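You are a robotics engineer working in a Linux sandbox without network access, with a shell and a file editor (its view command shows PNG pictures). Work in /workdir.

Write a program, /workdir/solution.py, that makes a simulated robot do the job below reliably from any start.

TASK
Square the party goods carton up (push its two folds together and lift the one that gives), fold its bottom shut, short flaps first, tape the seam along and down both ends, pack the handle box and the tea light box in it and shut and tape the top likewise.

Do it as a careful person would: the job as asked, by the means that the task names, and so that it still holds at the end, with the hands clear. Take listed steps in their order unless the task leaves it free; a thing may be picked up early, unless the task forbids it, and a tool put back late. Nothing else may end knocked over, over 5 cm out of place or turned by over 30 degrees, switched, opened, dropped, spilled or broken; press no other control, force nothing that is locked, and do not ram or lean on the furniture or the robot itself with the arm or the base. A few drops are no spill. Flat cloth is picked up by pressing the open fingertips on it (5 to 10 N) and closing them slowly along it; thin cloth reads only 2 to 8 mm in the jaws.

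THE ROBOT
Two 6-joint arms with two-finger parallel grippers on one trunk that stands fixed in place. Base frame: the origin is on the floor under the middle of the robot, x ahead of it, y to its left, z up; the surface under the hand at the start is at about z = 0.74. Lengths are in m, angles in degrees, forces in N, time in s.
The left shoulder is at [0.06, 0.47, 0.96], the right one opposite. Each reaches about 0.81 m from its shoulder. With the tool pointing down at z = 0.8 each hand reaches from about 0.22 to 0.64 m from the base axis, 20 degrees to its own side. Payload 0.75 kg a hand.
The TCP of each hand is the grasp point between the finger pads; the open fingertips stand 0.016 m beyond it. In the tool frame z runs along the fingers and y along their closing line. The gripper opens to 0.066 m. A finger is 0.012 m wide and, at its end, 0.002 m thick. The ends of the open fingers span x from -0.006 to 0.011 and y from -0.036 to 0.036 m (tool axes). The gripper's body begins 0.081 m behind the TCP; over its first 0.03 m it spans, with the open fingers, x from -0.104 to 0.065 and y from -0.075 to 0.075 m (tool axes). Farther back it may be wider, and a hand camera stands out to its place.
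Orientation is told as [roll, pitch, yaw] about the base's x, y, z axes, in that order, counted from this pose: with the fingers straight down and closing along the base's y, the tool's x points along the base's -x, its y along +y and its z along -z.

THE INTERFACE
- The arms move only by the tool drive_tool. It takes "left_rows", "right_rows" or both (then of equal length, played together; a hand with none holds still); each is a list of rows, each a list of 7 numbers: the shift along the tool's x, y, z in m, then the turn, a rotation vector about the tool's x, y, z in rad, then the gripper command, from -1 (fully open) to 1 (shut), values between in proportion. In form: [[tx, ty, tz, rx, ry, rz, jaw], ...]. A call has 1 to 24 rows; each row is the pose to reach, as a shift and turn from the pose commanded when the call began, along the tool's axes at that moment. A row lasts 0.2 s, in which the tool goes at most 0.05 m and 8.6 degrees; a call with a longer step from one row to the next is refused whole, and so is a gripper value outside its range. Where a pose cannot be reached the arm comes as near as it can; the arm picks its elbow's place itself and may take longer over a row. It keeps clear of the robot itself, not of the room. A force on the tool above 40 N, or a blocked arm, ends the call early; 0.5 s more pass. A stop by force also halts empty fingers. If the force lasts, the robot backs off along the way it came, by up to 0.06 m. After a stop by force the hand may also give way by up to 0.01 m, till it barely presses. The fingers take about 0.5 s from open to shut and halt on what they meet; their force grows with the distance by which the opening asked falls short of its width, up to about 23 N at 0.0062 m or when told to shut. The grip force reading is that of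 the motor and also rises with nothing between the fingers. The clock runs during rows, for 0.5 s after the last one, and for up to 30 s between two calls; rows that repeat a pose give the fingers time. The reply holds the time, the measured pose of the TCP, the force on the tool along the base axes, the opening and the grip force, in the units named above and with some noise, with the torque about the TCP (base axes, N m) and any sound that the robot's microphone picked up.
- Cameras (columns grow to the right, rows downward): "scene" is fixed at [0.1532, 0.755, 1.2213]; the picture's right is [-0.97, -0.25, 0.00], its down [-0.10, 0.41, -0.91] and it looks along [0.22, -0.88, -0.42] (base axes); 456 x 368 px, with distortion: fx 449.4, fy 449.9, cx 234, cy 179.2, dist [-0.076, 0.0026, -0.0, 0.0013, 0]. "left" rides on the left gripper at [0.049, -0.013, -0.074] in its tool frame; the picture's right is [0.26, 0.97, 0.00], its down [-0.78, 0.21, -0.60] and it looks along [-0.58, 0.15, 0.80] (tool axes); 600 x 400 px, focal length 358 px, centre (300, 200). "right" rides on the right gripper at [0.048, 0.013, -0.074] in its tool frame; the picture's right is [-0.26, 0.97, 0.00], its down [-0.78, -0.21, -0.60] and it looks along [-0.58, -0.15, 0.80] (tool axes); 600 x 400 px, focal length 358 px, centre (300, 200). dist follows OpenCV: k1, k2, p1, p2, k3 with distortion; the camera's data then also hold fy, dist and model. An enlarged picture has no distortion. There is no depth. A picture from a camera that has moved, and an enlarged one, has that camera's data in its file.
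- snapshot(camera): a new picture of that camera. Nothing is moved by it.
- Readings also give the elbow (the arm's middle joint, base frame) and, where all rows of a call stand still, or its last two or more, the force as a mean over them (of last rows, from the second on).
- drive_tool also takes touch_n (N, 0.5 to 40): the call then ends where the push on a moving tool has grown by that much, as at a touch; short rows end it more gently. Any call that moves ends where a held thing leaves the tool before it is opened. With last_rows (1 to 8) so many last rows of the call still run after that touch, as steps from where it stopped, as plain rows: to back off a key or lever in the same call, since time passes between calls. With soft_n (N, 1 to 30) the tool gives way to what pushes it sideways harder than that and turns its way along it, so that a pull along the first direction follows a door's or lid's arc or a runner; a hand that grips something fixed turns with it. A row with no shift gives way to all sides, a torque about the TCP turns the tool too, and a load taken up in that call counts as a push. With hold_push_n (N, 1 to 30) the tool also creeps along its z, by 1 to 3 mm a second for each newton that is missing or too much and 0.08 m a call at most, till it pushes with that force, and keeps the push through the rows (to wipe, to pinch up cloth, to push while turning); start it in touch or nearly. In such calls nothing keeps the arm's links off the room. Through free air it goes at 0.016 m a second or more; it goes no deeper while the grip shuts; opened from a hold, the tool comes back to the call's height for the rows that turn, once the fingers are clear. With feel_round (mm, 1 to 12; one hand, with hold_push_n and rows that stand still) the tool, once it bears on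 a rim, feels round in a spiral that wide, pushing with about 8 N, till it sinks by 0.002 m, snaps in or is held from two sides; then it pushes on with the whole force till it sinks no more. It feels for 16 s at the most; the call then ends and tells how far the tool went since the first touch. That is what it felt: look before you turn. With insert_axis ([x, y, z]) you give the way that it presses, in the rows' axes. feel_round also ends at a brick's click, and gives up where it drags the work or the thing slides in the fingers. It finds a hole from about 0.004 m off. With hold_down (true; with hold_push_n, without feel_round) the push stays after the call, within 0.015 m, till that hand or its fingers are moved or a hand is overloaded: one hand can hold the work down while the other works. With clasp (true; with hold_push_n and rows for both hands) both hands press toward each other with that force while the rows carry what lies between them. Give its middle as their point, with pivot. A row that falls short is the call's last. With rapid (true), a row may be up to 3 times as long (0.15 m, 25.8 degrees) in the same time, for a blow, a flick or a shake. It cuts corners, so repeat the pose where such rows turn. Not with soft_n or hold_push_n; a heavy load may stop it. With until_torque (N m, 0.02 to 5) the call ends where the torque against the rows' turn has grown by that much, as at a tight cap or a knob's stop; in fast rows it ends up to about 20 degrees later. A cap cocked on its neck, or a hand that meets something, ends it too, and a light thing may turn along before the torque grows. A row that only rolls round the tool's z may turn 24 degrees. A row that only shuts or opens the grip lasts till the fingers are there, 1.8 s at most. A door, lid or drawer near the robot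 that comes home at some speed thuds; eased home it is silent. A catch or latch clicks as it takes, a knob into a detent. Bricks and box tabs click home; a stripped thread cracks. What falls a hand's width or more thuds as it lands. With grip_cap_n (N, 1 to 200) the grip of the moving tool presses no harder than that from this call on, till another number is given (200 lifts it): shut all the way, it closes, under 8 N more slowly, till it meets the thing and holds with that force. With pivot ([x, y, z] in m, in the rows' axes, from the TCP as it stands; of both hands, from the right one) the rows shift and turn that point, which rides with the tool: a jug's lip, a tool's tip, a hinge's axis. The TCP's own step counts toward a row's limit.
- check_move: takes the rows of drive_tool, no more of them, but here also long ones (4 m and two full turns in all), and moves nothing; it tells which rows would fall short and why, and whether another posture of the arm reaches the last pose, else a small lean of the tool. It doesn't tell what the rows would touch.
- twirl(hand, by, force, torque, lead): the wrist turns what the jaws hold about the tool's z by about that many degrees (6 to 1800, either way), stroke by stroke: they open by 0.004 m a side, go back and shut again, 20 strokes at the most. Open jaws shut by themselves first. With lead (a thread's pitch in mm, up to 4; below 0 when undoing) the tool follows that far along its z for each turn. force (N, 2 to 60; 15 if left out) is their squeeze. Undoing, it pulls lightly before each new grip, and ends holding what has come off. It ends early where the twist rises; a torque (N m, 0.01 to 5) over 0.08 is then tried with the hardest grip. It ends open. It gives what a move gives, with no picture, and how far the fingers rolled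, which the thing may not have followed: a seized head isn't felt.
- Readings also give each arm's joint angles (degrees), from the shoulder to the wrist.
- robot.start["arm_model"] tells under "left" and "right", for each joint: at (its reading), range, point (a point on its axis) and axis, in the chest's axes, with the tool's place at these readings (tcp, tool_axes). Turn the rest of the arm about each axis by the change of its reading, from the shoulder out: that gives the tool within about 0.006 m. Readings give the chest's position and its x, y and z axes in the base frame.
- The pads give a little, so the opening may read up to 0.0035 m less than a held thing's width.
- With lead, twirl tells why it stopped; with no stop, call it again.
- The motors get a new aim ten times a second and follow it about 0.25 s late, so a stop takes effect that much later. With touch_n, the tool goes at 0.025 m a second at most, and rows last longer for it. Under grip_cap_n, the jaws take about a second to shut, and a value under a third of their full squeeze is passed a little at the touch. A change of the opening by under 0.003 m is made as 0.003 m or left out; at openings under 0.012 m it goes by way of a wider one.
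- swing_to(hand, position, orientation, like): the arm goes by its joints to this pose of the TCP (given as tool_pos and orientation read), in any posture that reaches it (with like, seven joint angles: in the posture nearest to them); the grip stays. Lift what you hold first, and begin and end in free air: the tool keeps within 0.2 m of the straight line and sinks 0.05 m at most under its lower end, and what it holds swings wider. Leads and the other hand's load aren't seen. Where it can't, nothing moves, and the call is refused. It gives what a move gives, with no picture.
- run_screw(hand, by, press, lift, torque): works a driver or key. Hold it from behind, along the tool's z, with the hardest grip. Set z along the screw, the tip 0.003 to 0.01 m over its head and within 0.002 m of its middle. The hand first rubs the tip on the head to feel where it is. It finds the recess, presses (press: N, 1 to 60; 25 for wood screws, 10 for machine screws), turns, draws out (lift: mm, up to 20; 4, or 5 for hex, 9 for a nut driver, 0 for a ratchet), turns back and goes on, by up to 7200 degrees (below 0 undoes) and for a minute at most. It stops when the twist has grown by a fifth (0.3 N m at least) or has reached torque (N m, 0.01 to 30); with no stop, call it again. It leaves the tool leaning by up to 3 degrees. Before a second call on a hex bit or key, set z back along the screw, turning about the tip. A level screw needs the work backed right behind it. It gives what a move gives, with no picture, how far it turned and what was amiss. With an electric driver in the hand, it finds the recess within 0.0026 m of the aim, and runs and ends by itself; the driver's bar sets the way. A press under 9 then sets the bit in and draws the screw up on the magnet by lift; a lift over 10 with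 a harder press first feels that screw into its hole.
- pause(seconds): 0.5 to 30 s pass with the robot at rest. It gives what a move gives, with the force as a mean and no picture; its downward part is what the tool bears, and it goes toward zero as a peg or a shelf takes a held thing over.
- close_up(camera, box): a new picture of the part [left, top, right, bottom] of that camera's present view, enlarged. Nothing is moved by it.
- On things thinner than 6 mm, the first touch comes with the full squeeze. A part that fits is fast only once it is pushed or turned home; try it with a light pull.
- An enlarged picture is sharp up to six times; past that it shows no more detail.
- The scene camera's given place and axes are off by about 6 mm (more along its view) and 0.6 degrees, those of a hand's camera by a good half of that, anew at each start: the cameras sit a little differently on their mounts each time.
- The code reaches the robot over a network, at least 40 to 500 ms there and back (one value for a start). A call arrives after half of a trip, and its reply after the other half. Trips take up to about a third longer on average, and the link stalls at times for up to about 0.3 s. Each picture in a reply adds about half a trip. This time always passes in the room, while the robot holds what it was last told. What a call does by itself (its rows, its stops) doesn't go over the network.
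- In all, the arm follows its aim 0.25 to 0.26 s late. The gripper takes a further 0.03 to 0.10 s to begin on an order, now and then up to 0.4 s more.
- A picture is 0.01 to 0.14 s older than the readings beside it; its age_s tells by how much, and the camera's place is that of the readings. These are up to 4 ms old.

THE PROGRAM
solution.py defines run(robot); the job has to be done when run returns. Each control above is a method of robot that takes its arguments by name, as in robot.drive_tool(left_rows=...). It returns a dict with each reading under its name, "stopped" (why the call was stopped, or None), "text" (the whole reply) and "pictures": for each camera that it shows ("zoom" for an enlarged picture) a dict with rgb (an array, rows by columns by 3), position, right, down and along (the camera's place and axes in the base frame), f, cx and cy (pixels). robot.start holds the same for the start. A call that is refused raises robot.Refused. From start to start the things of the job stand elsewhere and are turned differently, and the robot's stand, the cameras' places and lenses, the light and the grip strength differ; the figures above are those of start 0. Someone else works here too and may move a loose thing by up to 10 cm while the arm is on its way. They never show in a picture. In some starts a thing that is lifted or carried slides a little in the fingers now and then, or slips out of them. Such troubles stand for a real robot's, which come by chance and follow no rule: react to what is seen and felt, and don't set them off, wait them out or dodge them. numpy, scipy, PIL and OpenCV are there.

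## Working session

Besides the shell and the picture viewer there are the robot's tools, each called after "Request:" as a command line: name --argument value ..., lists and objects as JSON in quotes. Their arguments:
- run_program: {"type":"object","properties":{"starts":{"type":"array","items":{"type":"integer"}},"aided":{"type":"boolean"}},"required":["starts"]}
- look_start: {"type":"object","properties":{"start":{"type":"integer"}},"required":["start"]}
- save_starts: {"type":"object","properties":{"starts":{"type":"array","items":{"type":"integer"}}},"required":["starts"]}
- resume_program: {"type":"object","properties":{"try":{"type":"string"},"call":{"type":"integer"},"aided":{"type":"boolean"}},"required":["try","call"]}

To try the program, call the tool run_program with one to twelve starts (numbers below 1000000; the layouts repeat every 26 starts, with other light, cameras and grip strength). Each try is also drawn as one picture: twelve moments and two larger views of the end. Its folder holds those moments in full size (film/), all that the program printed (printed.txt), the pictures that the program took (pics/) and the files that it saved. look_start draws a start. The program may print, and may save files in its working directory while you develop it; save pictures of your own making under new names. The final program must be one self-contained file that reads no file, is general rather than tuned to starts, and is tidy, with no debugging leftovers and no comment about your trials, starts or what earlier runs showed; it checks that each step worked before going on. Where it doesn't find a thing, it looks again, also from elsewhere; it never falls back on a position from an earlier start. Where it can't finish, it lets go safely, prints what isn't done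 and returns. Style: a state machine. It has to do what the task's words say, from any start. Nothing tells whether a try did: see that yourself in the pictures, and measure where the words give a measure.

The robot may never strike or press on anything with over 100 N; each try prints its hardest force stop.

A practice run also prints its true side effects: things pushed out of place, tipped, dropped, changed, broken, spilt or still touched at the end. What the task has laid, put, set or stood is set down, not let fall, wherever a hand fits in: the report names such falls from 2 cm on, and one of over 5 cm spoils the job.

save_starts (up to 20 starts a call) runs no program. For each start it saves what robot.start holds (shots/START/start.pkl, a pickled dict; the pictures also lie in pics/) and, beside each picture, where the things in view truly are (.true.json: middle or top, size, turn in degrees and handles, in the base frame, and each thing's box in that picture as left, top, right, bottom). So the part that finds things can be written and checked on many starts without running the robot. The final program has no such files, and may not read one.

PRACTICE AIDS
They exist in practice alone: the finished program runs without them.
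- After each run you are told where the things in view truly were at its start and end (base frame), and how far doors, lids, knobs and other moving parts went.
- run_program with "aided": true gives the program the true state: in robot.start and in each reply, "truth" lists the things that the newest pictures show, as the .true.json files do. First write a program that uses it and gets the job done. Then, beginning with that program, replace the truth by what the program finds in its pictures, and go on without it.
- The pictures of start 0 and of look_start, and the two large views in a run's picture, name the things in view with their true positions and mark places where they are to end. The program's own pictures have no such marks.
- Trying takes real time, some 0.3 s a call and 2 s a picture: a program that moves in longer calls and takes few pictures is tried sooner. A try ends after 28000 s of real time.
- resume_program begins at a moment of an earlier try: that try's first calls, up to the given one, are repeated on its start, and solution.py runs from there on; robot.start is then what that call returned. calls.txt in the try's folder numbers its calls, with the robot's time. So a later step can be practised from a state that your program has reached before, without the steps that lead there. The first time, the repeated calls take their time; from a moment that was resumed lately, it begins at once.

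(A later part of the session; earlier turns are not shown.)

```bash
cd /workdir && grep -n "def roller" -A48 src/b_eyes.py | head -190
```

```text
547:    def roller(self, carton, end, guess):
548-        """The held gun's roller, as the left hand sees it from astride the seam."""
549-        view = self.shut(carton, end)
550-        self.astride = view.position, view.axes
551-        hand = self.arms.pose("right")
552-        lid = cuboid((-HALF_LENGTH - 0.004, -HALF_WIDTH, TABLE), (HALF_LENGTH, HALF_WIDTH, TOP[end]))[-1:]
553-        view = view.without(moved(lid, carton.point(), rot_z(carton.yaw)))
554-
555-        def held(swing, slide, nod):
556-            axes = hand.R @ rot_y(swing - 90) @ rot_z(nod) @ rot_x(180)
557-            return hand.p[2] * UP - axes @ (GUN_GRIP - vec(slide, 0, 0)), axes
558-
559-        model = Model(lambda *own: moved(tape_faces(), *held(*own)), dict(tape=1, orange=1, card=-0.5, dark=0))
560-        swing = math.degrees(math.atan2(guess[0], guess[2]))
561-        start = search(model, [view], around(hand.p[0], 0.004, 0.004), around(hand.p[1], 0.004, 0.004), [0],
562-                       itertools.product(around(swing, 30, 2), around(0.005, 0.036, 0.009), [0]))
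563-        values = self.locate("roller", model, [view], [vec(*hand.p[:2], *start[2:])],
564-                             (0.004, 0.004, 1e-4, 10, 0.015, 3), reaches=(16, 12, 12, 8, 8, 6, 6)).values
565-        origin, axes = held(*values[3:])
566-        return vec(*values[:2], 0) + origin + axes @ GUN_ROLLER
567-
568:    def roller_ahead(self, carton, end, along):
569-        """How far across the seam the roller is, by the tape over it or, where glare pales that, on it."""
570-        (view,) = self.look(("left",))
571-        view.position, view.axes = self.astride
572-        colour = view.shares["tape"] + view.shares["orange"] + 0.5 * view.shares["card"]
573-
574-        def band_at(height, span):
575-            grid = np.stack(np.meshgrid([along], ACROSSES, TOP[end] + around(height, span, 0.002)), axis=-1)[:, 0]
576-            return tape_band(sample(colour, view.project(carton.point() + grid @ rot_z(carton.yaw).T)).mean(axis=1))
577-
578-        band = max(band_at(0.024, 0.014), band_at(0.009, 0.005) - 0.15, key=np.max)
579-        print("      band %.2f" % band.max())  # DEV
580-        if band.max() < 0.6:
581-            raise Unseen("the roller is not seen")
582-        return vec(along, ACROSSES[band > band.max() - 0.05].mean())
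583-
584:    def roller_on_top(self, carton, end, guess):
585-        """How far along and across the seam the roller is, by its black end as seen from the left."""
586-        dark = darkness(self.shut(carton, end), carton, TOP[end], (25, 50)) > 0.8
587-        window = (np.abs(ALONGS - guess) < 0.04) & (np.abs(ALONGS) < 0.1)
588-        rows, columns = np.nonzero(dark & window[:, None] & (np.abs(ACROSSES) > 0.003) & (ACROSSES > -0.066))
589-        if len(rows) < 40:
590-            raise Unseen("the roller is not seen")
591-        last = np.argsort(columns)[:20]
592-        return vec(ALONGS[rows[last]].mean(), ACROSSES[columns[last]].mean() + ROLLER_END)
593-
594-    def bare_seam(self, carton, end):
595-        """How much of the shut carton's seam has no tape on it."""
596-        view = self.shut(carton, end)
597-        seam = np.ix_(np.abs(ALONGS) < 0.112, np.abs(ACROSSES) < 0.018)
598-        tape, clear = (from_above(view, image, carton, TOP[end])[seam].mean(axis=1)
599-                       for image in (view.shares["tape"] + view.shares["orange"], view.clear))
600-        covered = tape > 0.4
601-        return 0.001 * np.sum(~covered & (clear > 0.9))
```

```bash
cd /workdir && grep -n "def locate" -A32 src/b_eyes.py; sed -n 1,253p src/e_gun.py
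```

```text
424:    def locate(name, model, views, starts, slack=(0.03, 0.03, 12), least=0.5, **options):
425-        """The best fit from these starts, if it is a good one."""
426-        found = max((fit(model, views, start, vec(*slack), **options) for start in starts), key=lambda one: one.support)
427-        if found.support < least or sum(found.edges) < 50 * least or found.spread[:2].max() > 0.015:
428-            raise Unseen(f"the {name} is not seen")
429-        return found
430-
431-    def fit_gun(self, views, starts, least):
432-        with contextlib.suppress(Unseen):
433-            return self.locate("tape gun", GUN_MODEL, views, starts, GUN_SLACK, least).values
434-        return self.locate("tape gun", PALE_GUN, views, starts, GUN_SLACK, least).values
435-
436-    def gun(self, fallen):
437-        """Where the gun lies and on which side: as it is laid out or, after a fall, in any way."""
438-        views = self.look(("right", "scene"))
439-        if fallen:
440-            view, (x, y) = blue_on_table(views)
441-            starts = [search(PALE_GUN, [view], around(x, 0.15, 0.0125), around(y, 0.15, 0.0125), around(yaw, 40, 10),
442-                             [(side,)]) for yaw in (0, 90, 180, 270) for side in (HUB_UP, ON_EDGE, HUB_DOWN)]
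443-            starts = [max((fit(PALE_GUN, [view], start, vec(*GUN_SLACK)) for start in starts),
444-                          key=lambda one: one.support * sum(one.edges) ** 0.5).values]
445-        else:
446-            starts = [search(GUN_MODEL, views, around(0.5, 0.26, 0.015), around(-0.6, 0.26, 0.015), around(12, 60, 10),
447-                             [(HUB_UP,)])]
448-        x, y, yaw, side = self.fit_gun(views, starts, 0.45)
449-        return Place(x, y, wrap(yaw)), round(side)
450-
451-    def gun_below(self, prior, side):
452-        views = self.look(("right",))
453-        start = search(GUN_MODEL, views, around(prior.x, 0.09, 0.006), around(prior.y, 0.06, 0.006), [prior.yaw],
454-                       [(side,)])
455-        return Place(*self.fit_gun(views, [start, vec(*prior, side)], 0.5)[:3])
456-


# ---------------------------------------------------------------------------- handling the tape gun

GUN_NOSE = 0.235
ROLLER_IN_HAND = vec(0.088, 0.036, 0.21)
NEAR_LEAN = 57
LEFT_HAND_AT, LAST_START = -0.041, -0.076
LOOSE_GRIP, LIGHT_GRIP = 5, 10


def hanging(yaw, tilt=10, skew=25):
    """The hand over the middle of the table, with the gun hanging from it as if it had been picked up at yaw."""
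    return Pose(vec(0.42, -0.50, 1.08), leaning(yaw - 90, tilt, -90) @ rot_y(-skew), SHUT)


LEAST_YAW, TAPING_YAW = 17, 257
SKEWED = hanging(TAPING_YAW, 20, 32)
RAISED = SKEWED._replace(p=vec(0.39, -0.39, 1.21))
OPEN_TABLE = vec(0.42, -0.52, 0)
NEAREST = 0.235  # The robot's own frame keeps the fingers from coming nearer at the table's height.


def leaning_in(point, axes, rise, jaw):
    """A hand at point, drawn back by rise; far out it leans toward the open table, for its reach and the walls."""
    inward = (OPEN_TABLE - point) * (1, 1, 0)
    tilt = np.interp(np.linalg.norm(inward), (0.15, 0.33), (0, 28))
    axes = turned(math.radians(tilt) * np.cross(UP, unit(inward))) @ axes
    return Pose(point + 0.018 * abs(axes[2, 1]) * UP - rise * axes[:, 2], axes, jaw)


def in_the_open(home, yaw):
    """A place for the gun where it can turn all the way round."""
    return Place(OPEN_TABLE[0], float(np.clip(home.y, -0.55, -0.47)), yaw)


def holds_gun(arms):
    return 0.018 < arms.width("right") < 0.03


def check_gun(arms):
    if not holds_gun(arms):
        raise Dropped("the tape gun is not in the hand")


class GunWork:
    """The moves that the right hand makes with the tape gun."""

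    def __init__(self, arms, eyes):
        self.arms, self.eyes = arms, eyes
        self.lying = None

    @staticmethod
    def on_arc(gun, angle, rise=0.0, jaw=SHUT, roll=180):
        """The hand at the handle of the gun, which is tipped up by angle about its nose.

        The hand is turned if the wrist needs it, and close to the robot's frame it leans away from that.
        """
        handle = gun.point(*GUN_GRIP)
        away = np.interp(handle[0], (0.25, 0.295), (15, 0))
        yaw = max(gun.yaw, azimuth_of(handle - SHOULDER["right"]) + 9 + away / 3)
        tilt = angle / 3 - away * max(0, 1 - angle / 45)
        along = GUN_NOSE * (1 - cosd(angle)) - GUN_GRIP[2] * sind(angle)
        z = GUN_NOSE * sind(angle) + GUN_GRIP[2] * cosd(angle)
        return Pose(Place(*handle[:2], yaw).point(along, 0, TABLE + z + rise), leaning(yaw + 180, tilt, roll), jaw)

    def upright(self, gun, rise, jaw=OPEN):
        return self.on_arc(gun, 0, rise, jaw)

    @staticmethod
    def sliding_grasp(gun):
        """The way for the hand to take a lying gun's handle close to the roll, if there is one."""
        for roll in (0, 180):
            def grasp(place, rise, jaw=OPEN, roll=roll):
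                point = place.point(-0.1, GUN_GRIP[1], TABLE + GUN_GRIP[2])
                return leaning_in(point, leaning(place.yaw + 180, 0, roll), rise, jaw)

            poses = [grasp(gun._replace(yaw=gun.yaw + doubt), rise) for doubt in (-8, 8) for rise in (0, 0.16)]
            if within_reach("right", *poses) and grasp(gun, 0).p[0] > NEAREST:
                return grasp
        return None

    def draw_out(self, gun):
        """Presses on the roll of a gun whose handle is out of reach and draws it toward the open table."""
        arms = self.arms
        start = vec(max(gun.x, NEAREST + 0.012), gun.y, TABLE + 2 * GUN_GRIP[2] + TIP[2])
        way = 0.12 * unit((OPEN_TABLE - start) * (1, 1, 0))

        def finger(share, rise):
            return shifted(leaning_in(start + share * way, leaning(0, 0, 90), 0, SHUT), rise * UP)

        if start[0] - gun.x > 0.045 or not within_reach("right", finger(0, 0.1), finger(0, 0), finger(1, 0.1)):
            raise Trouble("the tape gun is out of reach")
        arms.swing(right=finger(0, 0.1))
        arms.move(right=finger(0, 0.03))
        for rise in np.arange(0.012, -0.04, -0.004):
            arms.move(right=finger(0, rise), step=0.01)
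            if arms.force("right")[2] > 15:
                break
        arms.move(right=[finger(share, rise - 0.003 * share) for share in np.linspace(0, 1, 7)], step=0.012)
        arms.move(right=[finger(1, 0.03), finger(1, 0.1)], step=0.02)

    def hover(self, gun, side, grasp):
        """Looks at the lying gun from just over its handle; returns where it lies and the correction of the aim."""
        arms = self.arms
        arms.swing(right=grasp(gun, 0.16))
        for _ in range(4):
            arms.move(right=grasp(gun, 0.09))
            trim = arms.settle(right=grasp(gun, 0.09))["right"]
            before, gun = gun, self.eyes.gun_below(gun, side)
            if before.distance(gun) < 0.015:
                break
        return gun, trim

    def grip_handle(self, gun, trim, grasp):
        arms = self.arms
        arms.move(right=[shifted(grasp(gun, rise), trim) for rise in (0.05, 0.002)], step=0.015)
        arms.grip("right", SHUT, hold=6, grip_cap_n=LOOSE_GRIP)
        check_gun(arms)

    def take(self, gun, trim):
        """Lifts the handle, so that the gun swings down in the loose grip, and then the whole gun."""
        arms = self.arms
        self.grip_handle(gun, trim, self.upright)
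        self.lying = gun
        arms.move(right=[shifted(self.on_arc(gun, angle, 0.006), trim) for angle in range(5, 51, 5)],
                  step=0.015, hold=0)
        arms.grip("right", SHUT, grip_cap_n=200)
        arms.move(right=shifted(self.on_arc(gun, 60, 0.07), vec(-0.03, 0, 0)), step=0.02, turn=4)
        check_gun(arms)

    def put_back(self, gun, roller=ROLLER_IN_HAND, steep=58, roll=180):
        """Sets the gun's nose on the table and lowers the handle; roller tells how far it hangs out of the hand."""
        arms = self.arms
        slide = np.clip(math.hypot(roller[0], roller[2]) - (GUN_ROLLER - GUN_GRIP)[0], -0.03, 0.03)
        gun = Place(*gun.point(-slide)[:2], gun.yaw)
        arms.move(right=shifted(self.on_arc(gun, steep, 0.07, roll=roll), vec(-0.03, 0, 0)), step=0.025, turn=5)
        check_gun(arms)
        arms.move(right=self.on_arc(gun, steep, roll=roll), step=0.015, hold=0)
        try:
            arms.move(right=[self.on_arc(gun, angle, 0.002 if angle else -0.002, roll=roll)
                             for angle in np.linspace(steep, 0, 10)[1:]], step=0.015, hold=2, grip_cap_n=LIGHT_GRIP)
        except Trouble:
            if arms.pose("right").p[2] > TABLE + GUN_GRIP[2] + 0.025:
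                raise
        self.let_go()

    def let_go(self):
        self.arms.grip("right", OPEN, grip_cap_n=200)
        self.lying, hand = None, self.arms.command["right"]
        self.arms.move(right=drawn_in("right", shifted(hand, -0.14 * hand.R[:, 2])), step=0.025)

    def lay_down(self):
        """Lays a gun that the hand has just lifted where it was taken."""
        lying, self.lying = self.lying, None
        if lying and holds_gun(self.arms):
            self.put_back(lying)

    def slide(self, gun, trim, grasp, goal):
        """Slides the lying gun toward goal by its handle, as far as the wrist allows; it turns in the open."""
        goal = goal._replace(yaw=gun.yaw + wrap(goal.yaw - gun.yaw))
        stops = [gun, *[in_the_open(goal, end.yaw) for end in (gun, goal) if abs(goal.yaw - gun.yaw) > 30], goal]
        path = [shifted(grasp(gun, 0.002, SHUT), trim)]
        for (start, end), share in itertools.product(zip(stops, stops[1:]), np.linspace(0, 1, 13)[1:]):
            pose = shifted(grasp(start.toward(end, share), 0.002, SHUT), trim / 2)
            if len(path) > 1 and not within_reach("right", path[-1], pose):
                break
            path.append(pose)
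        self.grip_handle(gun, trim, grasp)
        self.arms.grip("right", SHUT, grip_cap_n=200)
        self.arms.move(right=path, step=0.012, turn=4)
        self.let_go()

    def tip_over(self, gun):
        """Pushes a gun that stands on its edge at the top of its roll, so that it comes to lie with the hub up."""
        for roll in (90, -90):
            path = [leaning_in(gun.point(0.01, across, TABLE + 0.1), leaning(gun.yaw, 0, roll), rise, OPEN)
                    for across, rise in ((0.085, 0.14), (0.085, 0), (-0.035, 0), (0.02, 0.14))]
            if within_reach("right", *path):
                self.arms.swing(right=path[0])
                self.arms.move(right=path[1:], step=0.012)
                return
        raise Trouble("the tape gun is out of reach")

    def turn_over(self, gun, trim):
        """Lifts a gun that lies with its hub down and lays it down the other way."""
        self.take(gun, trim)
        self.put_back(gun._replace(yaw=gun.yaw % 360 - 180), steep=74, roll=0)

    def turn(self, start, end):
        """Turns the gun between two yaws while it hangs plumb, so that its weight stays steady in the fingers."""
        yaws = np.linspace(max(start, LEAST_YAW), max(end, LEAST_YAW), 2 + int(abs(end - start) / 20))
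        self.arms.move(right=[hanging(yaw) for yaw in yaws], step=0.025, turn=5)

    def carry_out(self, gun):
        """Takes the gun toward the carton and lets it swing plumb under the skewed hand."""
        self.turn(gun.yaw, TAPING_YAW)
        self.arms.move(right=SKEWED, turn=5)
        self.arms.grip("right", SHUT, hold=4, grip_cap_n=LIGHT_GRIP)
        self.arms.grip("right", SHUT, grip_cap_n=200)
        self.arms.move(right=RAISED, step=0.025)

    def carry_back(self, gun):
        """Takes the gun from wherever the hand has it to over the table, turned for being laid down."""
        hand = self.arms.pose("right")
        yaw = min(wrap(azimuth_of(hand.R[:, 1]) - 60) + 150, TAPING_YAW)
        if yaw < 200:
            self.arms.grip("right", SHUT, grip_cap_n=200)
        elif hand.p[1] > SKEWED.p[1] + 0.05:
            self.arms.move(right=RAISED, step=0.025, turn=5)
        self.turn(yaw, gun.yaw)


class Taping:
    """One run of the held gun up the far wall, along the seam and down the near wall.

    A stage is the roller's aim along the seam, its height over the top, and the lean of the gun toward the near end.
    The tape is heard to rip off its roll as it sticks, some three times on the way over a wall.
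    """

    def __init__(self, arms, eyes, carton, end, rips):
        self.arms, self.eyes, self.carton, self.end, self.rips = arms, eyes, carton, end, rips
        self.roller, self.trim, self.drift = ROLLER_IN_HAND, np.zeros(3), np.zeros(2)
        self.along = self.first = self.depth = self.wall_at = self.edge_at = 0.0
        self.part, self.misses = "far", 0

    def pose(self, along, z, lean):
        """The hand's pose that has the gun hanging in the seam's plane at a stage."""
        skew = math.degrees(math.atan2(self.roller[0], self.roller[2]))
        offset = math.degrees(math.asin(unit(self.roller)[1]))
        aim = self.carton.point(*(vec(along, 0, TOP[self.end] + z) + self.trim))
        for more in range(16):
            axes = leaning(self.carton.yaw, lean + offset + more, -90) @ rot_y(-skew)
            pose = Pose(aim - axes @ self.roller, axes, SHUT)
            if stretch("right", pose) < 0.596:
                break
        return pose

    def read(self):
        """Where the arm's readings put the roller, in the carton's frame."""
        hand = self.arms.pose("right")
        return self.carton.local(hand.p + hand.R @ self.roller - TOP[self.end] * UP)

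    def where(self):
        return self.read()[:2] + self.drift

    def go(self, along, z, lean):
        """Goes to a stage and returns the torque that pries the gun up."""
        self.arms.move(right=self.pose(along, z, lean), step=0.01)
        self.rips[self.part] += "rip" in self.arms.listen()
        check_gun(self.arms)
        return self.arms.torque("right") @ heading(self.carton.yaw + 90)
```

```bash
cd /workdir && sed -n 327,420p src/e_gun.py; cat src/f_job.py
```

```text
    def over_far_edge(self):
        """Tapes the first of the seam, as far as the left hand leaves room."""
        self.part, self.depth = "top", 0.004
        self.trim[2] += np.clip(0.6 * (self.edge_at - ROLLER_RADIUS - 0.001), -0.008, 0.008)
        self.first = float(np.clip(self.wall_at + 0.005, -0.115, LAST_START))
        self.go(self.first, ROLLER_RADIUS + 0.008, 12)
        self.watch(self.eyes.roller_ahead)
        self.set_down(self.first)
        self.roll_till(lambda: self.along >= LEFT_HAND_AT, self.eyes.roller_ahead, LEFT_HAND_AT)
        self.drift[0] = -0.022

    def on_top(self):
        lean = float(np.interp(self.along, (-0.08, -0.04, 0.1), (17, 19, NEAR_LEAN)))
        return self.along, np.interp(lean, (19, 40, NEAR_LEAN), (-0.008, -0.024, -0.027)) - self.depth, lean

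    def set_down(self, along):
        """Lifts the roller, which does not shift sideways while it presses, and sets it down on the seam."""
        self.along, off = along, self.where()[1]
        lean = self.on_top()[2]
        self.go(along, ROLLER_RADIUS + 0.01, lean)
        self.trim[1] -= off
        self.go(along, ROLLER_RADIUS + 0.008, lean)
        self.go(along + 0.016, ROLLER_RADIUS - 0.008, lean)
        self.along += 0.03

    def roll_till(self, arrived, find=None, limit=0.2):
        """Rolls along the top, with the torque showing a firm press and the roller on the seam."""
        for _ in range(24):
            self.along = min(self.along, limit)
            stage = self.on_top()
            torque = self.go(*stage)
            self.depth += np.clip(0.012 * (0.6 + 0.006 * stage[2] - torque), -0.006, 0.006)
            self.depth = float(np.clip(self.depth, -0.006, 0.03))
            if find:
                self.watch(find)
            lag, _, lift = self.read() - vec(self.along, 0, stage[1])
            if lag < -0.036 or (torque > 0.45 and lift < 0.008 and self.along < -0.05):
                self.first = min(self.first + 0.012, LAST_START)
                self.set_down(min(max(self.first, self.along - 0.03), limit - 0.03))
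            elif abs(self.where()[1]) > 0.01:
                self.set_down(max(self.first, self.along - 0.05))
            else:
                self.trim[1] -= 0.5 * self.where()[1]
                if torque > 0.25 and arrived():
                    return
                self.along += 0.017 * (torque > 0.25)
        raise Trouble("the roller does not get along the seam")

    def roll_to(self, goal, find=None):
        self.along += 0.017
        self.roll_till(lambda: self.where()[0] > goal, find)

    def off_near_edge(self):
        """Rolls on till the gun drops off the near edge, which draws the tape down the wall."""
        for _ in range(10):
            self.along += 0.008
            if self.go(*self.on_top()) < -0.1:
                return
        raise Trouble("the roller does not come to the carton's near edge")

    def up_near_wall(self, shift):
        """Presses the tape on low down, gently so that the carton stays, and rolls up and off the wall."""
        self.go(self.along, -0.02, NEAR_LEAN)
        self.trim[1] -= self.where()[1] - 0.008 - shift
        for along in self.along - np.arange(0.014, 0.1, 0.007):
            self.go(along, -0.02, NEAR_LEAN)
            if self.read()[0] - along > 0.011:
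                break
        else:
            raise Trouble("the roller does not meet the near wall")
        wall = self.read()[0]
        for z in (-0.02, -0.034, *np.arange(-0.016, 0.05, 0.012)):
            torque = self.go(wall - 0.021, z, NEAR_LEAN)
            if z > 0 and (self.rips["near"] >= 3 or torque > -0.7):
                break
        self.along = wall + 0.03
        self.go(self.along, z, NEAR_LEAN)

    def cut(self):
        """Draws the gun away till the tape breaks on its blade."""
        reachable = (along for along in (0.19, 0.175) if posture("right", self.pose(along, 0.07, 46)) is not None)
        self.go(next(reachable, 0.16), 0.07, 46)
        self.arms.move(right=self.pose(0.05, 0.1, 36), step=0.025, turn=5)

    def withdraw(self):
        """Takes the gun off the carton from wherever it is."""
        hand, (along, _, z) = self.arms.pose("right", SHUT), self.read()
        aside = shifted(hand, (z < 0.01) * math.copysign(0.03, along) * heading(self.carton.yaw))
        path = [drawn_in("right", pose) for pose in (aside, shifted(aside, max(0, 0.07 - z) * UP))]
        path = [pose for pose in path if posture("right", pose) is not None]
        self.arms.move(right=path + [RAISED], step=0.015, turn=5)


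# ---------------------------------------------------------------------------- the job

WORK = {"bottom": Place(0.395, -0.045, 90), "top": Place(0.365, -0.045, 90)}
TAPING = {"bottom": Place(0.365, -0.125, 167), "top": Place(0.39, -0.11, 167)}
TURNED_OVER = Place(0.365, -0.125, 177)
MOST_PAST = vec(0.015, 0.015, 8)
GUN_AREA, BLANK_AREA, BOX_AREA = vec(0.47, -0.61, TABLE), vec(0.40, -0.22, TABLE), vec(0.45, 0.14, TABLE)
FALLING_AREAS = ((vec(0.5, -0.3, TABLE), 100), (vec(0.6, -0.62, TABLE), -125), (vec(0.33, -0.55, TABLE), -125))
LOOKS = ((0, 0.56, vec(0, 0, 0)), (25, 0.6, vec(-0.02, 0.05, 0)), (-25, 0.52, vec(0.04, -0.05, 0)))
OPENINGS = (0.020, 0.0165, 0.0235)
STEPS = ("square the carton up", "fold the bottom shut", "tape the bottom", "pack the handle box",
         "pack the tea light box", "fold the top shut", "tape the top", "put the tape gun back")
MOST_VISITS, MOST_TROUBLES, MOST_PASSES, MOST_FETCHES = 18, 12, 4, 10


class Job:
    """The state machine. Each state returns the name of the next one, or None at the end."""

    def __init__(self, robot):
        self.arms = Arms(robot)
        self.eyes = Eyes(self.arms)
        self.work = CartonWork(self.arms)
        self.box_work = BoxWork(self.arms, self.eyes)
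        self.gun_work = GunWork(self.arms, self.eyes)
        self.taping = None
        self.end = "bottom"
        self.carton = self.gun = self.gun_home = self.blank_goal = None
        self.gun_side, self.gun_fell, self.after_gun = HUB_UP, False, "take_gun"
        self.boxes, self.parked, self.steered = {}, set(), {}
        self.folding_order, self.stiff = HANDS, []
        self.done, self.visits, self.bends = set(), Counter(), Counter()
        self.rips = {end: Counter() for end in RIM}
        self.state = self.failed = "survey"

    def run(self):
        while self.state:
            self.step()
        missing = [step for step in STEPS if step not in self.done]
        print("Not done: " + "; ".join(missing) if missing else "The carton is packed, shut and taped.")

    def step(self):
        state = self.state
        self.visits[self.end, state] += 1
        if self.visited(state) > (MOST_TROUBLES if state == "recover" else MOST_VISITS):
            self.state = "give_up"
            return
        try:
            self.state = getattr(self, state)()
        except Trouble as trouble:
            print(f"{state}: {trouble}")
            self.failed = self.failed if state == "recover" else state
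            self.state = None if state == "give_up" else "recover"

    def visited(self, state):
        return self.visits[self.end, state]

    def to_pack(self):
        return [name for name in BOX_SIZES if "pack the " + name not in self.done]

    # ------------------------------------------------------------------------ looking

    def see(self, target, find, hands=HANDS, azimuth=100):
        """Turns the hands' cameras on target and calls find; where that fails, looks from elsewhere."""
        for turn, distance, shift in LOOKS:
            self.arms.swing(**{hand: viewpoint(hand, target + shift, azimuth + turn, distance) for hand in hands})
            try:
                return find()
            except Unseen as unseen:
                last = unseen
        raise last

    def see_gun(self):
        """Looks where the gun should be. A fallen one is looked for all about, and then looked at squarely."""
        def look(target, azimuth):
            self.gun, self.gun_side = self.see(target, lambda: self.eyes.gun(self.gun_fell), ("right",), azimuth)

        target = self.gun.point(-0.03, z=TABLE) if self.gun else GUN_AREA
        for target, azimuth in [(target, -125), *FALLING_AREAS * self.gun_fell]:
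            with contextlib.suppress(Unseen):
                look(target, azimuth)
                if self.gun_fell and np.linalg.norm(self.gun.point(z=TABLE) - target) > 0.1:
                    look(self.gun.point(-0.03, z=TABLE), -125 if self.gun.y < -0.38 else 100)
                return self.gun
        self.gun_fell = True
        raise Unseen("the tape gun is not seen")

    def see_box(self, name):
        self.boxes.update(self.see(self.boxes[name].point(z=TABLE),
                                   lambda: self.eyes.boxes([name], ("left", "scene")), ("left",)))
        return self.boxes[name]

    def see_lying(self):
        target = self.carton.point(-0.05, z=TABLE + 0.04) if self.carton else BLANK_AREA
        self.carton, opening = self.see(target, lambda: self.eyes.lying(flat=not self.visited("square_up")))
        return opening

    def see_standing(self, *stages, hands=HANDS):
        seen = self.see(self.carton.point(z=RIM[self.end] - 0.06),
                        lambda: self.eyes.standing(self.carton, self.end, stages, hands + ("scene",)), hands)
        self.carton = seen.place
        return seen

    # ------------------------------------------------------------------------ making ready

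    def survey(self):
        self.gun_home = self.see_gun()
        self.blank_goal = Place(0.39, max(-0.09, self.gun.y + 0.503), 90)
        return "make_room"

    def make_room(self):
        """Moves each box that lies in the way, or where it cannot be taken for packing, to the left."""
        self.boxes = self.see(BOX_AREA, lambda: self.eyes.boxes(BOX_SIZES))
        for name in sorted(self.boxes, key=lambda name: self.boxes[name].x):
            room = self.outline(name)[:, 1].min() - self.blank_goal.y
            least, doubt = (0.235, 0) if name in self.parked else (0.26, DOUBT)
            if room < least or not packing_grasp(name, self.boxes[name], doubt):
                self.park(name)
                return "make_room"
        return "place_blank"

    def outline(self, name):
        return self.boxes[name].corners(*BOX_SIZES[name][:2])

    def park(self, name):
        place, others = self.boxes[name], [self.outline(other) for other in self.to_pack() if other != name]
        slots = [Place(x, self.blank_goal.y + y, 0) for y in (0.305, 0.345, 0.385)
                 for x in (0.365, 0.55, 0.34, 0.58, 0.61, 0.46)]
        slots = [slot._replace(yaw=turn) for slot in slots for turn in (0, 180) if packing_grasp(name, slot, DOUBT)
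                 and all(gap_between(slot.corners(*BOX_SIZES[name][:2]), other) > 0.03 for other in others)]
        for grasp, doubt in PARKING_GRASPS:
            level = grasp._replace(roll=0, skew=0)
            if can_grasp(name, place, grasp, doubt):
                for slot in (slot for slot in slots if can_grasp(name, slot, level)):
                    print("park", name, place, grasp, slot)  # DEV
                    self.box_work.pick(name, place, grasp)
                    self.box_work.put(slot, level)
                    self.boxes[name] = slot
                    self.parked.add(name)
                    return
        raise Trouble(f"the {name} cannot be moved out of the way")

    def place_blank(self):
        """Slides the flat carton to where both hands reach its folds."""
        goal = self.blank_goal
        if self.see_lying() > 45:
            return "stand_up"
        if self.carton.distance(goal) < 0.02 and abs(self.carton.yaw - goal.yaw) < 7:
            return "square_up"
        if self.work.drag(self.carton, goal, {"left": 0.07, "right": -0.2}):
            self.carton = goal
            return "place_blank"
        nearer = Place(min(self.carton.x, goal.x), goal.y, self.carton.yaw)
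        if self.work.drag(self.carton, nearer, {"right": BLANK_MIDDLE}):
            self.carton = nearer
            return "place_blank"
        raise Trouble("the flat carton is out of reach")

    # ------------------------------------------------------------------------ shaping the carton

    def square_up(self):
        self.work.raise_fold(self.carton, OPENINGS[(self.visited("square_up") - 1) % len(OPENINGS)])
        return "stand_up"

    def stand_up(self):
        """Rolls the opened carton off its side, so that it stands with its bottom up."""
        opening = self.see_lying()
        if opening < 45:
            return "place_blank"
        self.done.add("square the carton up")
        middle = Place(*self.carton.point(-HALF_WIDTH * cosd(opening))[:2], self.carton.yaw)
        self.work.roll(middle, WORK["bottom"], STAND_UP)
        self.carton = WORK["bottom"]
        return "check_standing"

    def check_standing(self):
        stands = self.see(self.carton.point(z=TABLE + 0.1), lambda: self.eyes.stands(self.carton))
        return "break_short_flaps" if stands else "stand_up"

    def break_creases(self, flaps, goal):
        """Bends a pair of flaps in and notes whether they were felt to give; tells whether they jammed."""
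        fresh = not self.bends[self.end, flaps.wall] and self.visits[self.end, "missed"] < 2
        self.visits[self.end, "missed"] += fresh
        held_back = self.work.bend_flaps(flaps, self.carton, goal, RIM[self.end], fresh)
        self.visits[self.end, "missed"] = 0
        self.bends[self.end, flaps.wall] += (held_back < GIVEN) + (held_back < JAMMED or self.end == "bottom")
        self.carton = goal
        return held_back > JAMMED

    def broken(self, flaps, angle):
        """Whether flaps that are seen to lean in by angle are past their first resistance."""
        return self.bends[self.end, flaps.wall] >= (2 if angle > 10 else 4)

    def break_short_flaps(self):
        """Gets the carton square, to where both hands work on it, and its short flaps past their first resistance."""
        seen = self.see_standing(UPRIGHT, *[BROKEN] * (self.visited("break_short_flaps") > 1))
        if not self.steer_to(WORK[self.end], seen, 0.07):
            return "break_short_flaps"
        if self.broken(SHORT_FLAPS, seen.short_flaps[1]):
            return "crease_short_flaps"
        jammed = self.break_creases(SHORT_FLAPS, WORK[self.end])
        return "spread_long_flaps" if jammed and self.end == "top" else "break_short_flaps"

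    def crease_short_flaps(self):
        self.work.crease_short_flaps(self.carton, RIM[self.end])
        self.bends[self.end, "down"] += 1
        return "check_short_flaps"

    def check_short_flaps(self):
        """The short flaps have to be seen to stay down, or to have been felt twice against their walls."""
        self.carton, down = self.see(self.carton.point(z=RIM[self.end] - 0.06),
                                     lambda: self.eyes.short_flaps(self.carton, self.end))
        return "turn_for_taping" if self.bends[self.end, "down"] >= (1 if down else 2) else "crease_short_flaps"

    def steer_to(self, goal, seen, within):
        """Takes the carton to goal, by a long flap while these stand up; tells whether it was there already.

        The hands truly lie a little off their readings, so each further go aims past the goal by what the last missed.
        """
        aim, goes = self.steered.pop(goal, (goal, 0))
        miss, within = vec(*goal) - seen.place, within * (1 + 0.15 * goes)
        if math.hypot(*miss[:2]) < within and abs(miss[2]) < 400 * within:
            return True
        if goes:
            aim = Place(*(vec(*goal) + np.clip(vec(*aim) - goal + 0.7 * miss, -MOST_PAST, MOST_PAST)))
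        if self.bends[self.end, LONG_FLAPS.wall]:
            self.work.roll(seen.place, aim, CARRY_LEVEL[self.end])
        else:
            self.work.steer(seen.place, aim, RIM[self.end])
        self.carton, self.steered[goal] = aim, (aim, goes + 1)
        return False

    def turn_for_taping(self):
        """Turns the seam's line toward the robot and takes the long flaps past their first resistance."""
        bends = self.bends[self.end, LONG_FLAPS.wall]
        seen = self.see_standing(CREASED, *[AJAR, SPRUNG] * (bends > 0), *[CLOSED] * bool(self.rips[self.end]))
        self.bends[self.end, LONG_FLAPS.wall] = max(bends, int(max(seen.long_flaps) > 22))
        if not self.steer_to(TAPING[self.end], seen, 0.04 if self.rips[self.end] else 0.025):
            return "turn_for_taping"
        if self.stiff:
            return "force_long_flap"
        if self.broken(LONG_FLAPS, min(seen.long_flaps)):
            self.folding_order = HANDS if seen.long_flaps[1] > seen.long_flaps[0] + 4 else HANDS[::-1]
            return "fold_long_flaps"
        self.break_creases(LONG_FLAPS, TAPING[self.end])
        self.stiff = list(self.work.resisted)
        return "turn_for_taping"

    def force_long_flap(self):
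        self.work.force_long_flap(self.stiff.pop(), self.carton, RIM[self.end])
        self.bends[self.end, LONG_FLAPS.wall] += 2
        return "turn_for_taping"

    def fold_long_flaps(self):
        """Should this fail, either flap may still be too stiff."""
        before, self.stiff = self.carton, list(HANDS)
        self.work.shut_long_flaps(before, RIM[self.end], self.folding_order)
        if self.see_standing(CLOSED, SPRUNG, hands=("right",)).place.distance(before) > 0.045:
            raise Trouble("the carton has slid away under the hands")
        if not self.eyes.seam_closed(self.carton, self.end):
            raise Trouble("a long flap has escaped the hand")
        self.done.add(f"fold the {self.end} shut")
        self.stiff = []
        return "take_gun"

    # ------------------------------------------------------------------------ taping

    def take_gun(self):
        """The gun's home is where it was found, or where someone else has since moved it."""
        work, self.after_gun = self.gun_work, "take_gun"
        self.see_gun()
        if self.gun_side != HUB_UP:
            raise Trouble("the tape gun does not lie with its hub up")
        self.gun, trim = work.hover(self.gun, HUB_UP, work.upright)
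        if not self.gun_fell and (self.taping is None or self.gun.distance(self.gun_home) > 0.05):
            self.gun_home = self.gun
        self.done.discard("put the tape gun back")
        self.taping = Taping(self.arms, self.eyes, self.carton, self.end, self.rips[self.end])
        work.take(self.gun, trim)
        work.carry_out(self.gun)
        work.lying, self.gun, self.after_gun = None, self.gun_home, "check_tape"
        return "tape_far_end"

    def tape_far_end(self):
        """Tapes up the far wall and on to the seam, till the tape holds the flaps for the left hand."""
        taping = self.taping
        taping.line_up()
        taping.wall("far", taping.up_far_wall)
        taping.over_far_edge()
        if not taping.rips["top"] and taping.rips["far"] <= 3:
            raise Trouble("the tape has not stuck on the seam")
        return "tape_seam"

    def tape_seam(self):
        self.work.lift_left()
        self.work.watch_from_left(self.carton, TOP[self.end])
        self.taping.watch(self.eyes.roller_on_top)
        self.taping.roll_to(0.025, self.eyes.roller_on_top)
        self.work.steady(self.carton, TOP[self.end])
        self.taping.roll_to(0.085)
        return "tape_near_end"

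    def tape_near_end(self):
        self.taping.off_near_edge()
        self.taping.wall("near", self.taping.up_near_wall)
        self.taping.cut()
        self.work.lift_left()
        return "return_gun"

    def return_gun(self):
        """Lays the gun down at its home; should that fail, it is laid in the open, to be slid home from there."""
        spot, self.gun = self.gun, in_the_open(self.gun_home, self.gun_home.yaw)
        self.gun_work.carry_back(spot)
        self.gun_work.put_back(spot, self.taping.roller)
        self.gun = spot
        return "check_gun_home"

    def gun_at(self, place):
        return self.gun.distance(place) < 0.03 and abs(wrap(self.gun.yaw - place.yaw)) < 15

    def check_gun_home(self):
        if self.visited("fetch_gun") >= MOST_FETCHES:
            return self.after_gun
        self.see_gun()
        if self.gun_side != HUB_UP or not self.gun_at(self.gun_home):
            return "fetch_gun"
        return "gun_is_home"

    def fetch_gun(self):
        """Makes one move toward getting the gun home. The look from afar is rough, so it looks from close by first."""
        work, side = self.gun_work, self.gun_side
        if side == ON_EDGE:
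            work.tip_over(self.gun)
            return "check_gun_home"
        goal = self.gun_home if side == HUB_UP else in_the_open(self.gun_home, self.gun_home.yaw + 180)
        if side == HUB_DOWN and self.gun.distance(goal) < 0.06 and abs(wrap(self.gun.yaw - goal.yaw)) < 40:
            work.turn_over(*work.hover(self.gun._replace(yaw=self.gun.yaw % 360), side, work.upright))
            return "check_gun_home"
        grasp = work.sliding_grasp(self.gun)
        if grasp:
            self.gun, trim = work.hover(self.gun, side, grasp)
            if side == HUB_UP and self.gun_at(goal):
                self.arms.move(right=grasp(self.gun, 0.16))
                return "gun_is_home"
        if grasp and work.sliding_grasp(self.gun):
            work.slide(self.gun, trim, grasp, goal)
            self.gun = goal
        else:
            work.draw_out(self.gun)
        return "check_gun_home"

    def gun_is_home(self):
        self.done.add("put the tape gun back")
        self.gun_fell = False
        return self.after_gun

    def check_tape(self):
        """The flaps have to lie flat, the seam has to look taped, and the tape must have been heard on both walls."""
        rips, flat = self.rips[self.end], min(self.see_standing(CLOSED, SPRUNG).long_flaps) > 70
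        print("rips", dict(rips))  # DEV
        if min(rips["far"], rips["near"]) >= 2:
            self.work.watch_from_left(self.carton, TOP[self.end])
            with contextlib.suppress(Unseen):
                if self.eyes.bare_seam(self.carton, self.end) < 0.008:
                    self.done.add(f"tape the {self.end}")
                    flat = True
        if not flat:
            self.done.discard(f"fold the {self.end} shut")
        if f"tape the {self.end}" not in self.done and self.visited("check_tape") < MOST_PASSES:
            return "turn_for_taping"
        return "turn_over" if flat and self.end == "bottom" else None

    # ------------------------------------------------------------------------ packing

    def turn_over(self):
        self.work.roll(self.see_standing(CLOSED, SPRUNG).place, TURNED_OVER, TURN_OVER)
        self.carton = TURNED_OVER
        return "check_turned"

    def check_turned(self):
        if self.see(self.carton.point(z=RIM["bottom"] - 0.06), lambda: self.eyes.tape_on_top(self.carton)):
            return "turn_over"
        self.end = "top"
        return "spread_long_flaps"

    def spread_long_flaps(self):
        """The carton has stood on these flaps, and one that leans in bars the short flaps' way."""
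        if not self.steer_to(TURNED_OVER, self.see_standing(UPRIGHT), 0.05):
            return "spread_long_flaps"
        self.work.bend_flaps(SPREADING, self.carton, TURNED_OVER, RIM["top"], fresh=False)
        self.carton = TURNED_OVER
        return "turn_back"

    def turn_back(self):
        if not self.steer_to(WORK["top"], self.see_standing(UPRIGHT), 0.015):
            return "turn_back"
        return "pack" if self.to_pack() else "break_short_flaps"

    def pack(self):
        name = self.to_pack()[0]
        carton, place = self.see_standing(UPRIGHT).place, self.see_box(name)
        self.visits[self.end, name] += 1
        grasp = packing_grasp(name, place, DOUBT) or (self.visited(name) < 3 and packing_grasp(name, place))
        if not grasp:
            self.park(name)
            self.visits[self.end, name] = 0
            return "pack"
        self.box_work.pick(name, place, grasp)
        self.box_work.pack(carton, PACKING_LEAN if len(self.to_pack()) == 2 else -PACKING_LEAN)
        return "check_packed"

    def check_packed(self):
        name = self.to_pack()[0]
        self.box_work.look_into(self.carton)
        if self.eyes.packed(name, self.carton):
            self.done.add("pack the " + name)
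        return "pack" if self.to_pack() else "break_short_flaps"

    # ------------------------------------------------------------------------ when something goes wrong

    def free_hands(self):
        """Sets down what the hands hold, but for a gun that is already over the carton, and lifts them clear.

        While the right hand is still to take the gun, the left one stays on the flaps and renews its press.
        """
        self.box_work.set_down()
        self.gun_work.lay_down()
        if self.failed in FETCHING_STATES and self.after_gun == "take_gun":
            self.work.press()
            self.arms.retreat(("right",))
        elif self.failed not in GUN_STATES or not holds_gun(self.arms):
            self.arms.retreat()
        elif self.failed != "return_gun":
            self.taping.withdraw()
            self.arms.retreat(("left",))

    def recover(self):
        """Frees the hands and names the state that takes the failed one up again."""
        self.free_hands()
        if self.failed in GUN_STATES and holds_gun(self.arms):
            return "return_gun"
        if self.failed in GUN_STATES + FETCHING_STATES:
            self.gun_fell = True
            return "check_gun_home"
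        return RESUMING.get(self.failed, self.failed)

    def give_up(self):
        with contextlib.suppress(Trouble):
            self.free_hands()
        if self.failed in GUN_STATES and holds_gun(self.arms):
            self.return_gun()
        self.arms.retreat()
        return None


GUN_STATES = ("tape_far_end", "tape_seam", "tape_near_end", "return_gun")
FETCHING_STATES = ("take_gun", "check_gun_home", "fetch_gun")
RESUMING = {"square_up": "place_blank", "stand_up": "check_standing", "crease_short_flaps": "check_short_flaps",
            "force_long_flap": "turn_for_taping", "fold_long_flaps": "turn_for_taping", "turn_over": "check_turned",
            "pack": "check_packed"}


def run(robot):
    Job(robot).run()
```

```bash
cd /workdir && cat vt.py | head -60; for s in 184 195; do echo == $s; grep -n "tape_far_end" -A26 runs/164_start$s/trace.txt | grep -i "roller\|tape_far_end\|not found" | head -40; done
```

```text
import sys,time; sys.path.insert(0,'/workdir')
from looks import *
exec(open('/workdir/src/a_base.py').read()+open('/workdir/src/b_eyes.py').read())
np.set_printoptions(precision=3,suppress=True,linewidth=200)
def views_of(d,cams=('left','right','scene')):
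    return [View(d['pictures'][c], vec(*d['hands'][c][0]) if c!='scene' else None) for c in cams if c in d['pictures']]
PAL=dict(mat=(0,160,0),card=(200,160,110),tape=(255,200,0),orange=(255,80,0),purple=(170,0,255),blue=(0,90,255),light=(255,255,255),dark=(40,40,40))
def classes(v): return sum(s[...,None]*np.array(PAL[k]) for k,s in v.shares.items())
def overlay(v,model,values,corr,crop=True):
    faces=placed(model,values); edges=edge_spots(faces,np.ptp(faces[:, 0], axis=0).max()/60)
    keep,n,off,sharp=find_outline(v,v.evidence(model.colours),faces,edges,corr,6)
    px=v.project(spots(faces,edges[0][keep],edges[1][keep]),corr)
    im=cv2.resize(np.clip((v.rgb/255)**0.7*255,0,255).astype(np.uint8),None,fx=3,fy=3,interpolation=cv2.INTER_CUBIC)
    for p,o,s in zip(px,off,sharp):
        cv2.circle(im,tuple(int(x) for x in p*3+1.5),2,(0,255,255) if s and abs(o)<2.5 else (255,0,0) if abs(o)>=2.5 else (255,255,255),-1)
    if crop and len(px):
        c=(px.min(0)+px.max(0))/2*3; h=max(np.ptp(px,axis=0).max()*3*0.6,90)
        im=cv2.getRectSubPix(im,(int(2*h),int(1.6*h)),tuple(float(x) for x in c))
    return im
def true_standing(d,near):
    t=d['truth']
    if 'carton' not in d['fresh'] or 'carton back wall' not in d['fresh']: return None
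    c=(vec(*t['carton']['centre'])+vec(*t['carton back wall']['centre']))/2
    return vec(c[0],c[1],near+wrap(t['carton']['yaw']-near,180))
class Replay(Eyes):
    def __init__(self,d):
        class A:
            def pose(s,h): return Pose(*d['hands'][h])
            def links(s,h):
                pose=s.pose(h); q=posture(h,pose,-30)
                if q is None or globals().get('NOARM'): return np.array([SHOULDER[h]-5*UP])
                e=SHOULDER[h]+rot_z(-SIDE[h]*q[0])@rot_y(q[1]+ELBOW_OFFSET)@UP*UPPER_ARM; J=[SHOULDER[h],e,pose.p-HAND*pose.R[:,2],pose.p]
                return np.concatenate([np.linspace(a,b,12) for a,b in zip(J,J[1:])])
            def width(s,h): return d['hands'][h][2]
            def call(s,tool,camera): return dict(pictures=d['pictures'])
        Eyes.__init__(self,A()); self.d=d; self.last=[]
        if 'mounts' in d: self.mounts=copy.deepcopy(d['mounts'])
        self.astride=d.get('astride')
    def look(self,cameras=('left','right','scene')): self.V=Eyes.look(self,[c for c in cameras if c in self.d['pictures']]); return self.V
    def locate(self,name,model,views,starts,slack=(0.03,0.03,12),least=0,**k):
        F=[fit(model,views,s,vec(*slack),**k) for s in starts]; i=int(np.argmax([f.support for f in F])); self.all=F
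        self.last.append((model,views,starts[i],F[i])); return F[i]
    def again(self):
        d=self.d; return getattr(self,d['kind'])(*[Place(*a[2]) if isinstance(a,tuple) and len(a)==3 and isinstance(a[0],str) and a[0]=='@' else a for a in d['args']],**d['options'])
    def info(self,i=-1):
        m,V,s,f=self.last[i]
        return 'sup %.2f %s spr %s rot %s sw %s ds %s'%(f.support,[int(x) for x in f.edges],(f.spread[:3]*(1e3,1e3,1)).round(1),np.degrees(np.linalg.norm(f.corrections[:,:3],axis=1)).round(1),f.corrections[:,6].round(1),((f.values-s)[:3]*(1e3,1e3,1)).round(0))
    def pics(self,i=-1):
        m,V,s,f=self.last[i]; return [(overlay(v,m,f.values,c),self.d['file']) for v,c in zip(V,f.corrections)]
def err(p,t,period=360): return '%5.1f %5.1f %5.1f'%((p[0]-t[0])*1e3,(p[1]-t[1])*1e3,wrap(p[2]-t[2],period))
def true_gun(d):
    if 'blue tape gun' not in d['truth']: return (0,0,0)
    g=d['truth']['blue tape gun']; return (*Place(*g["handles"][0][:2], g["yaw"]).point(0.13, 0.0265)[:2], g["yaw"])
def true_of(d,n,add=0): t=d['truth'][n]; return (*t['centre'][:2],t['yaw']+add)
def true_roller(d):
    g = d['truth']["blue tape gun"]; hand = Pose(*d['hands']['right'])
    h = vec(*g["handles"][0]); dd = unit(vec(*g["centre"]) - h)
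    y = -unit(hand.R[:, 1] - dd * (hand.R[:, 1] @ dd)); a = math.degrees(math.atan2(0.017, 0.0935))
    return h + 0.235 * (dd * cosd(a) - y * sind(a)) - 0.0335 * (y * cosd(a) + dd * sind(a))
== 184
== 195
```

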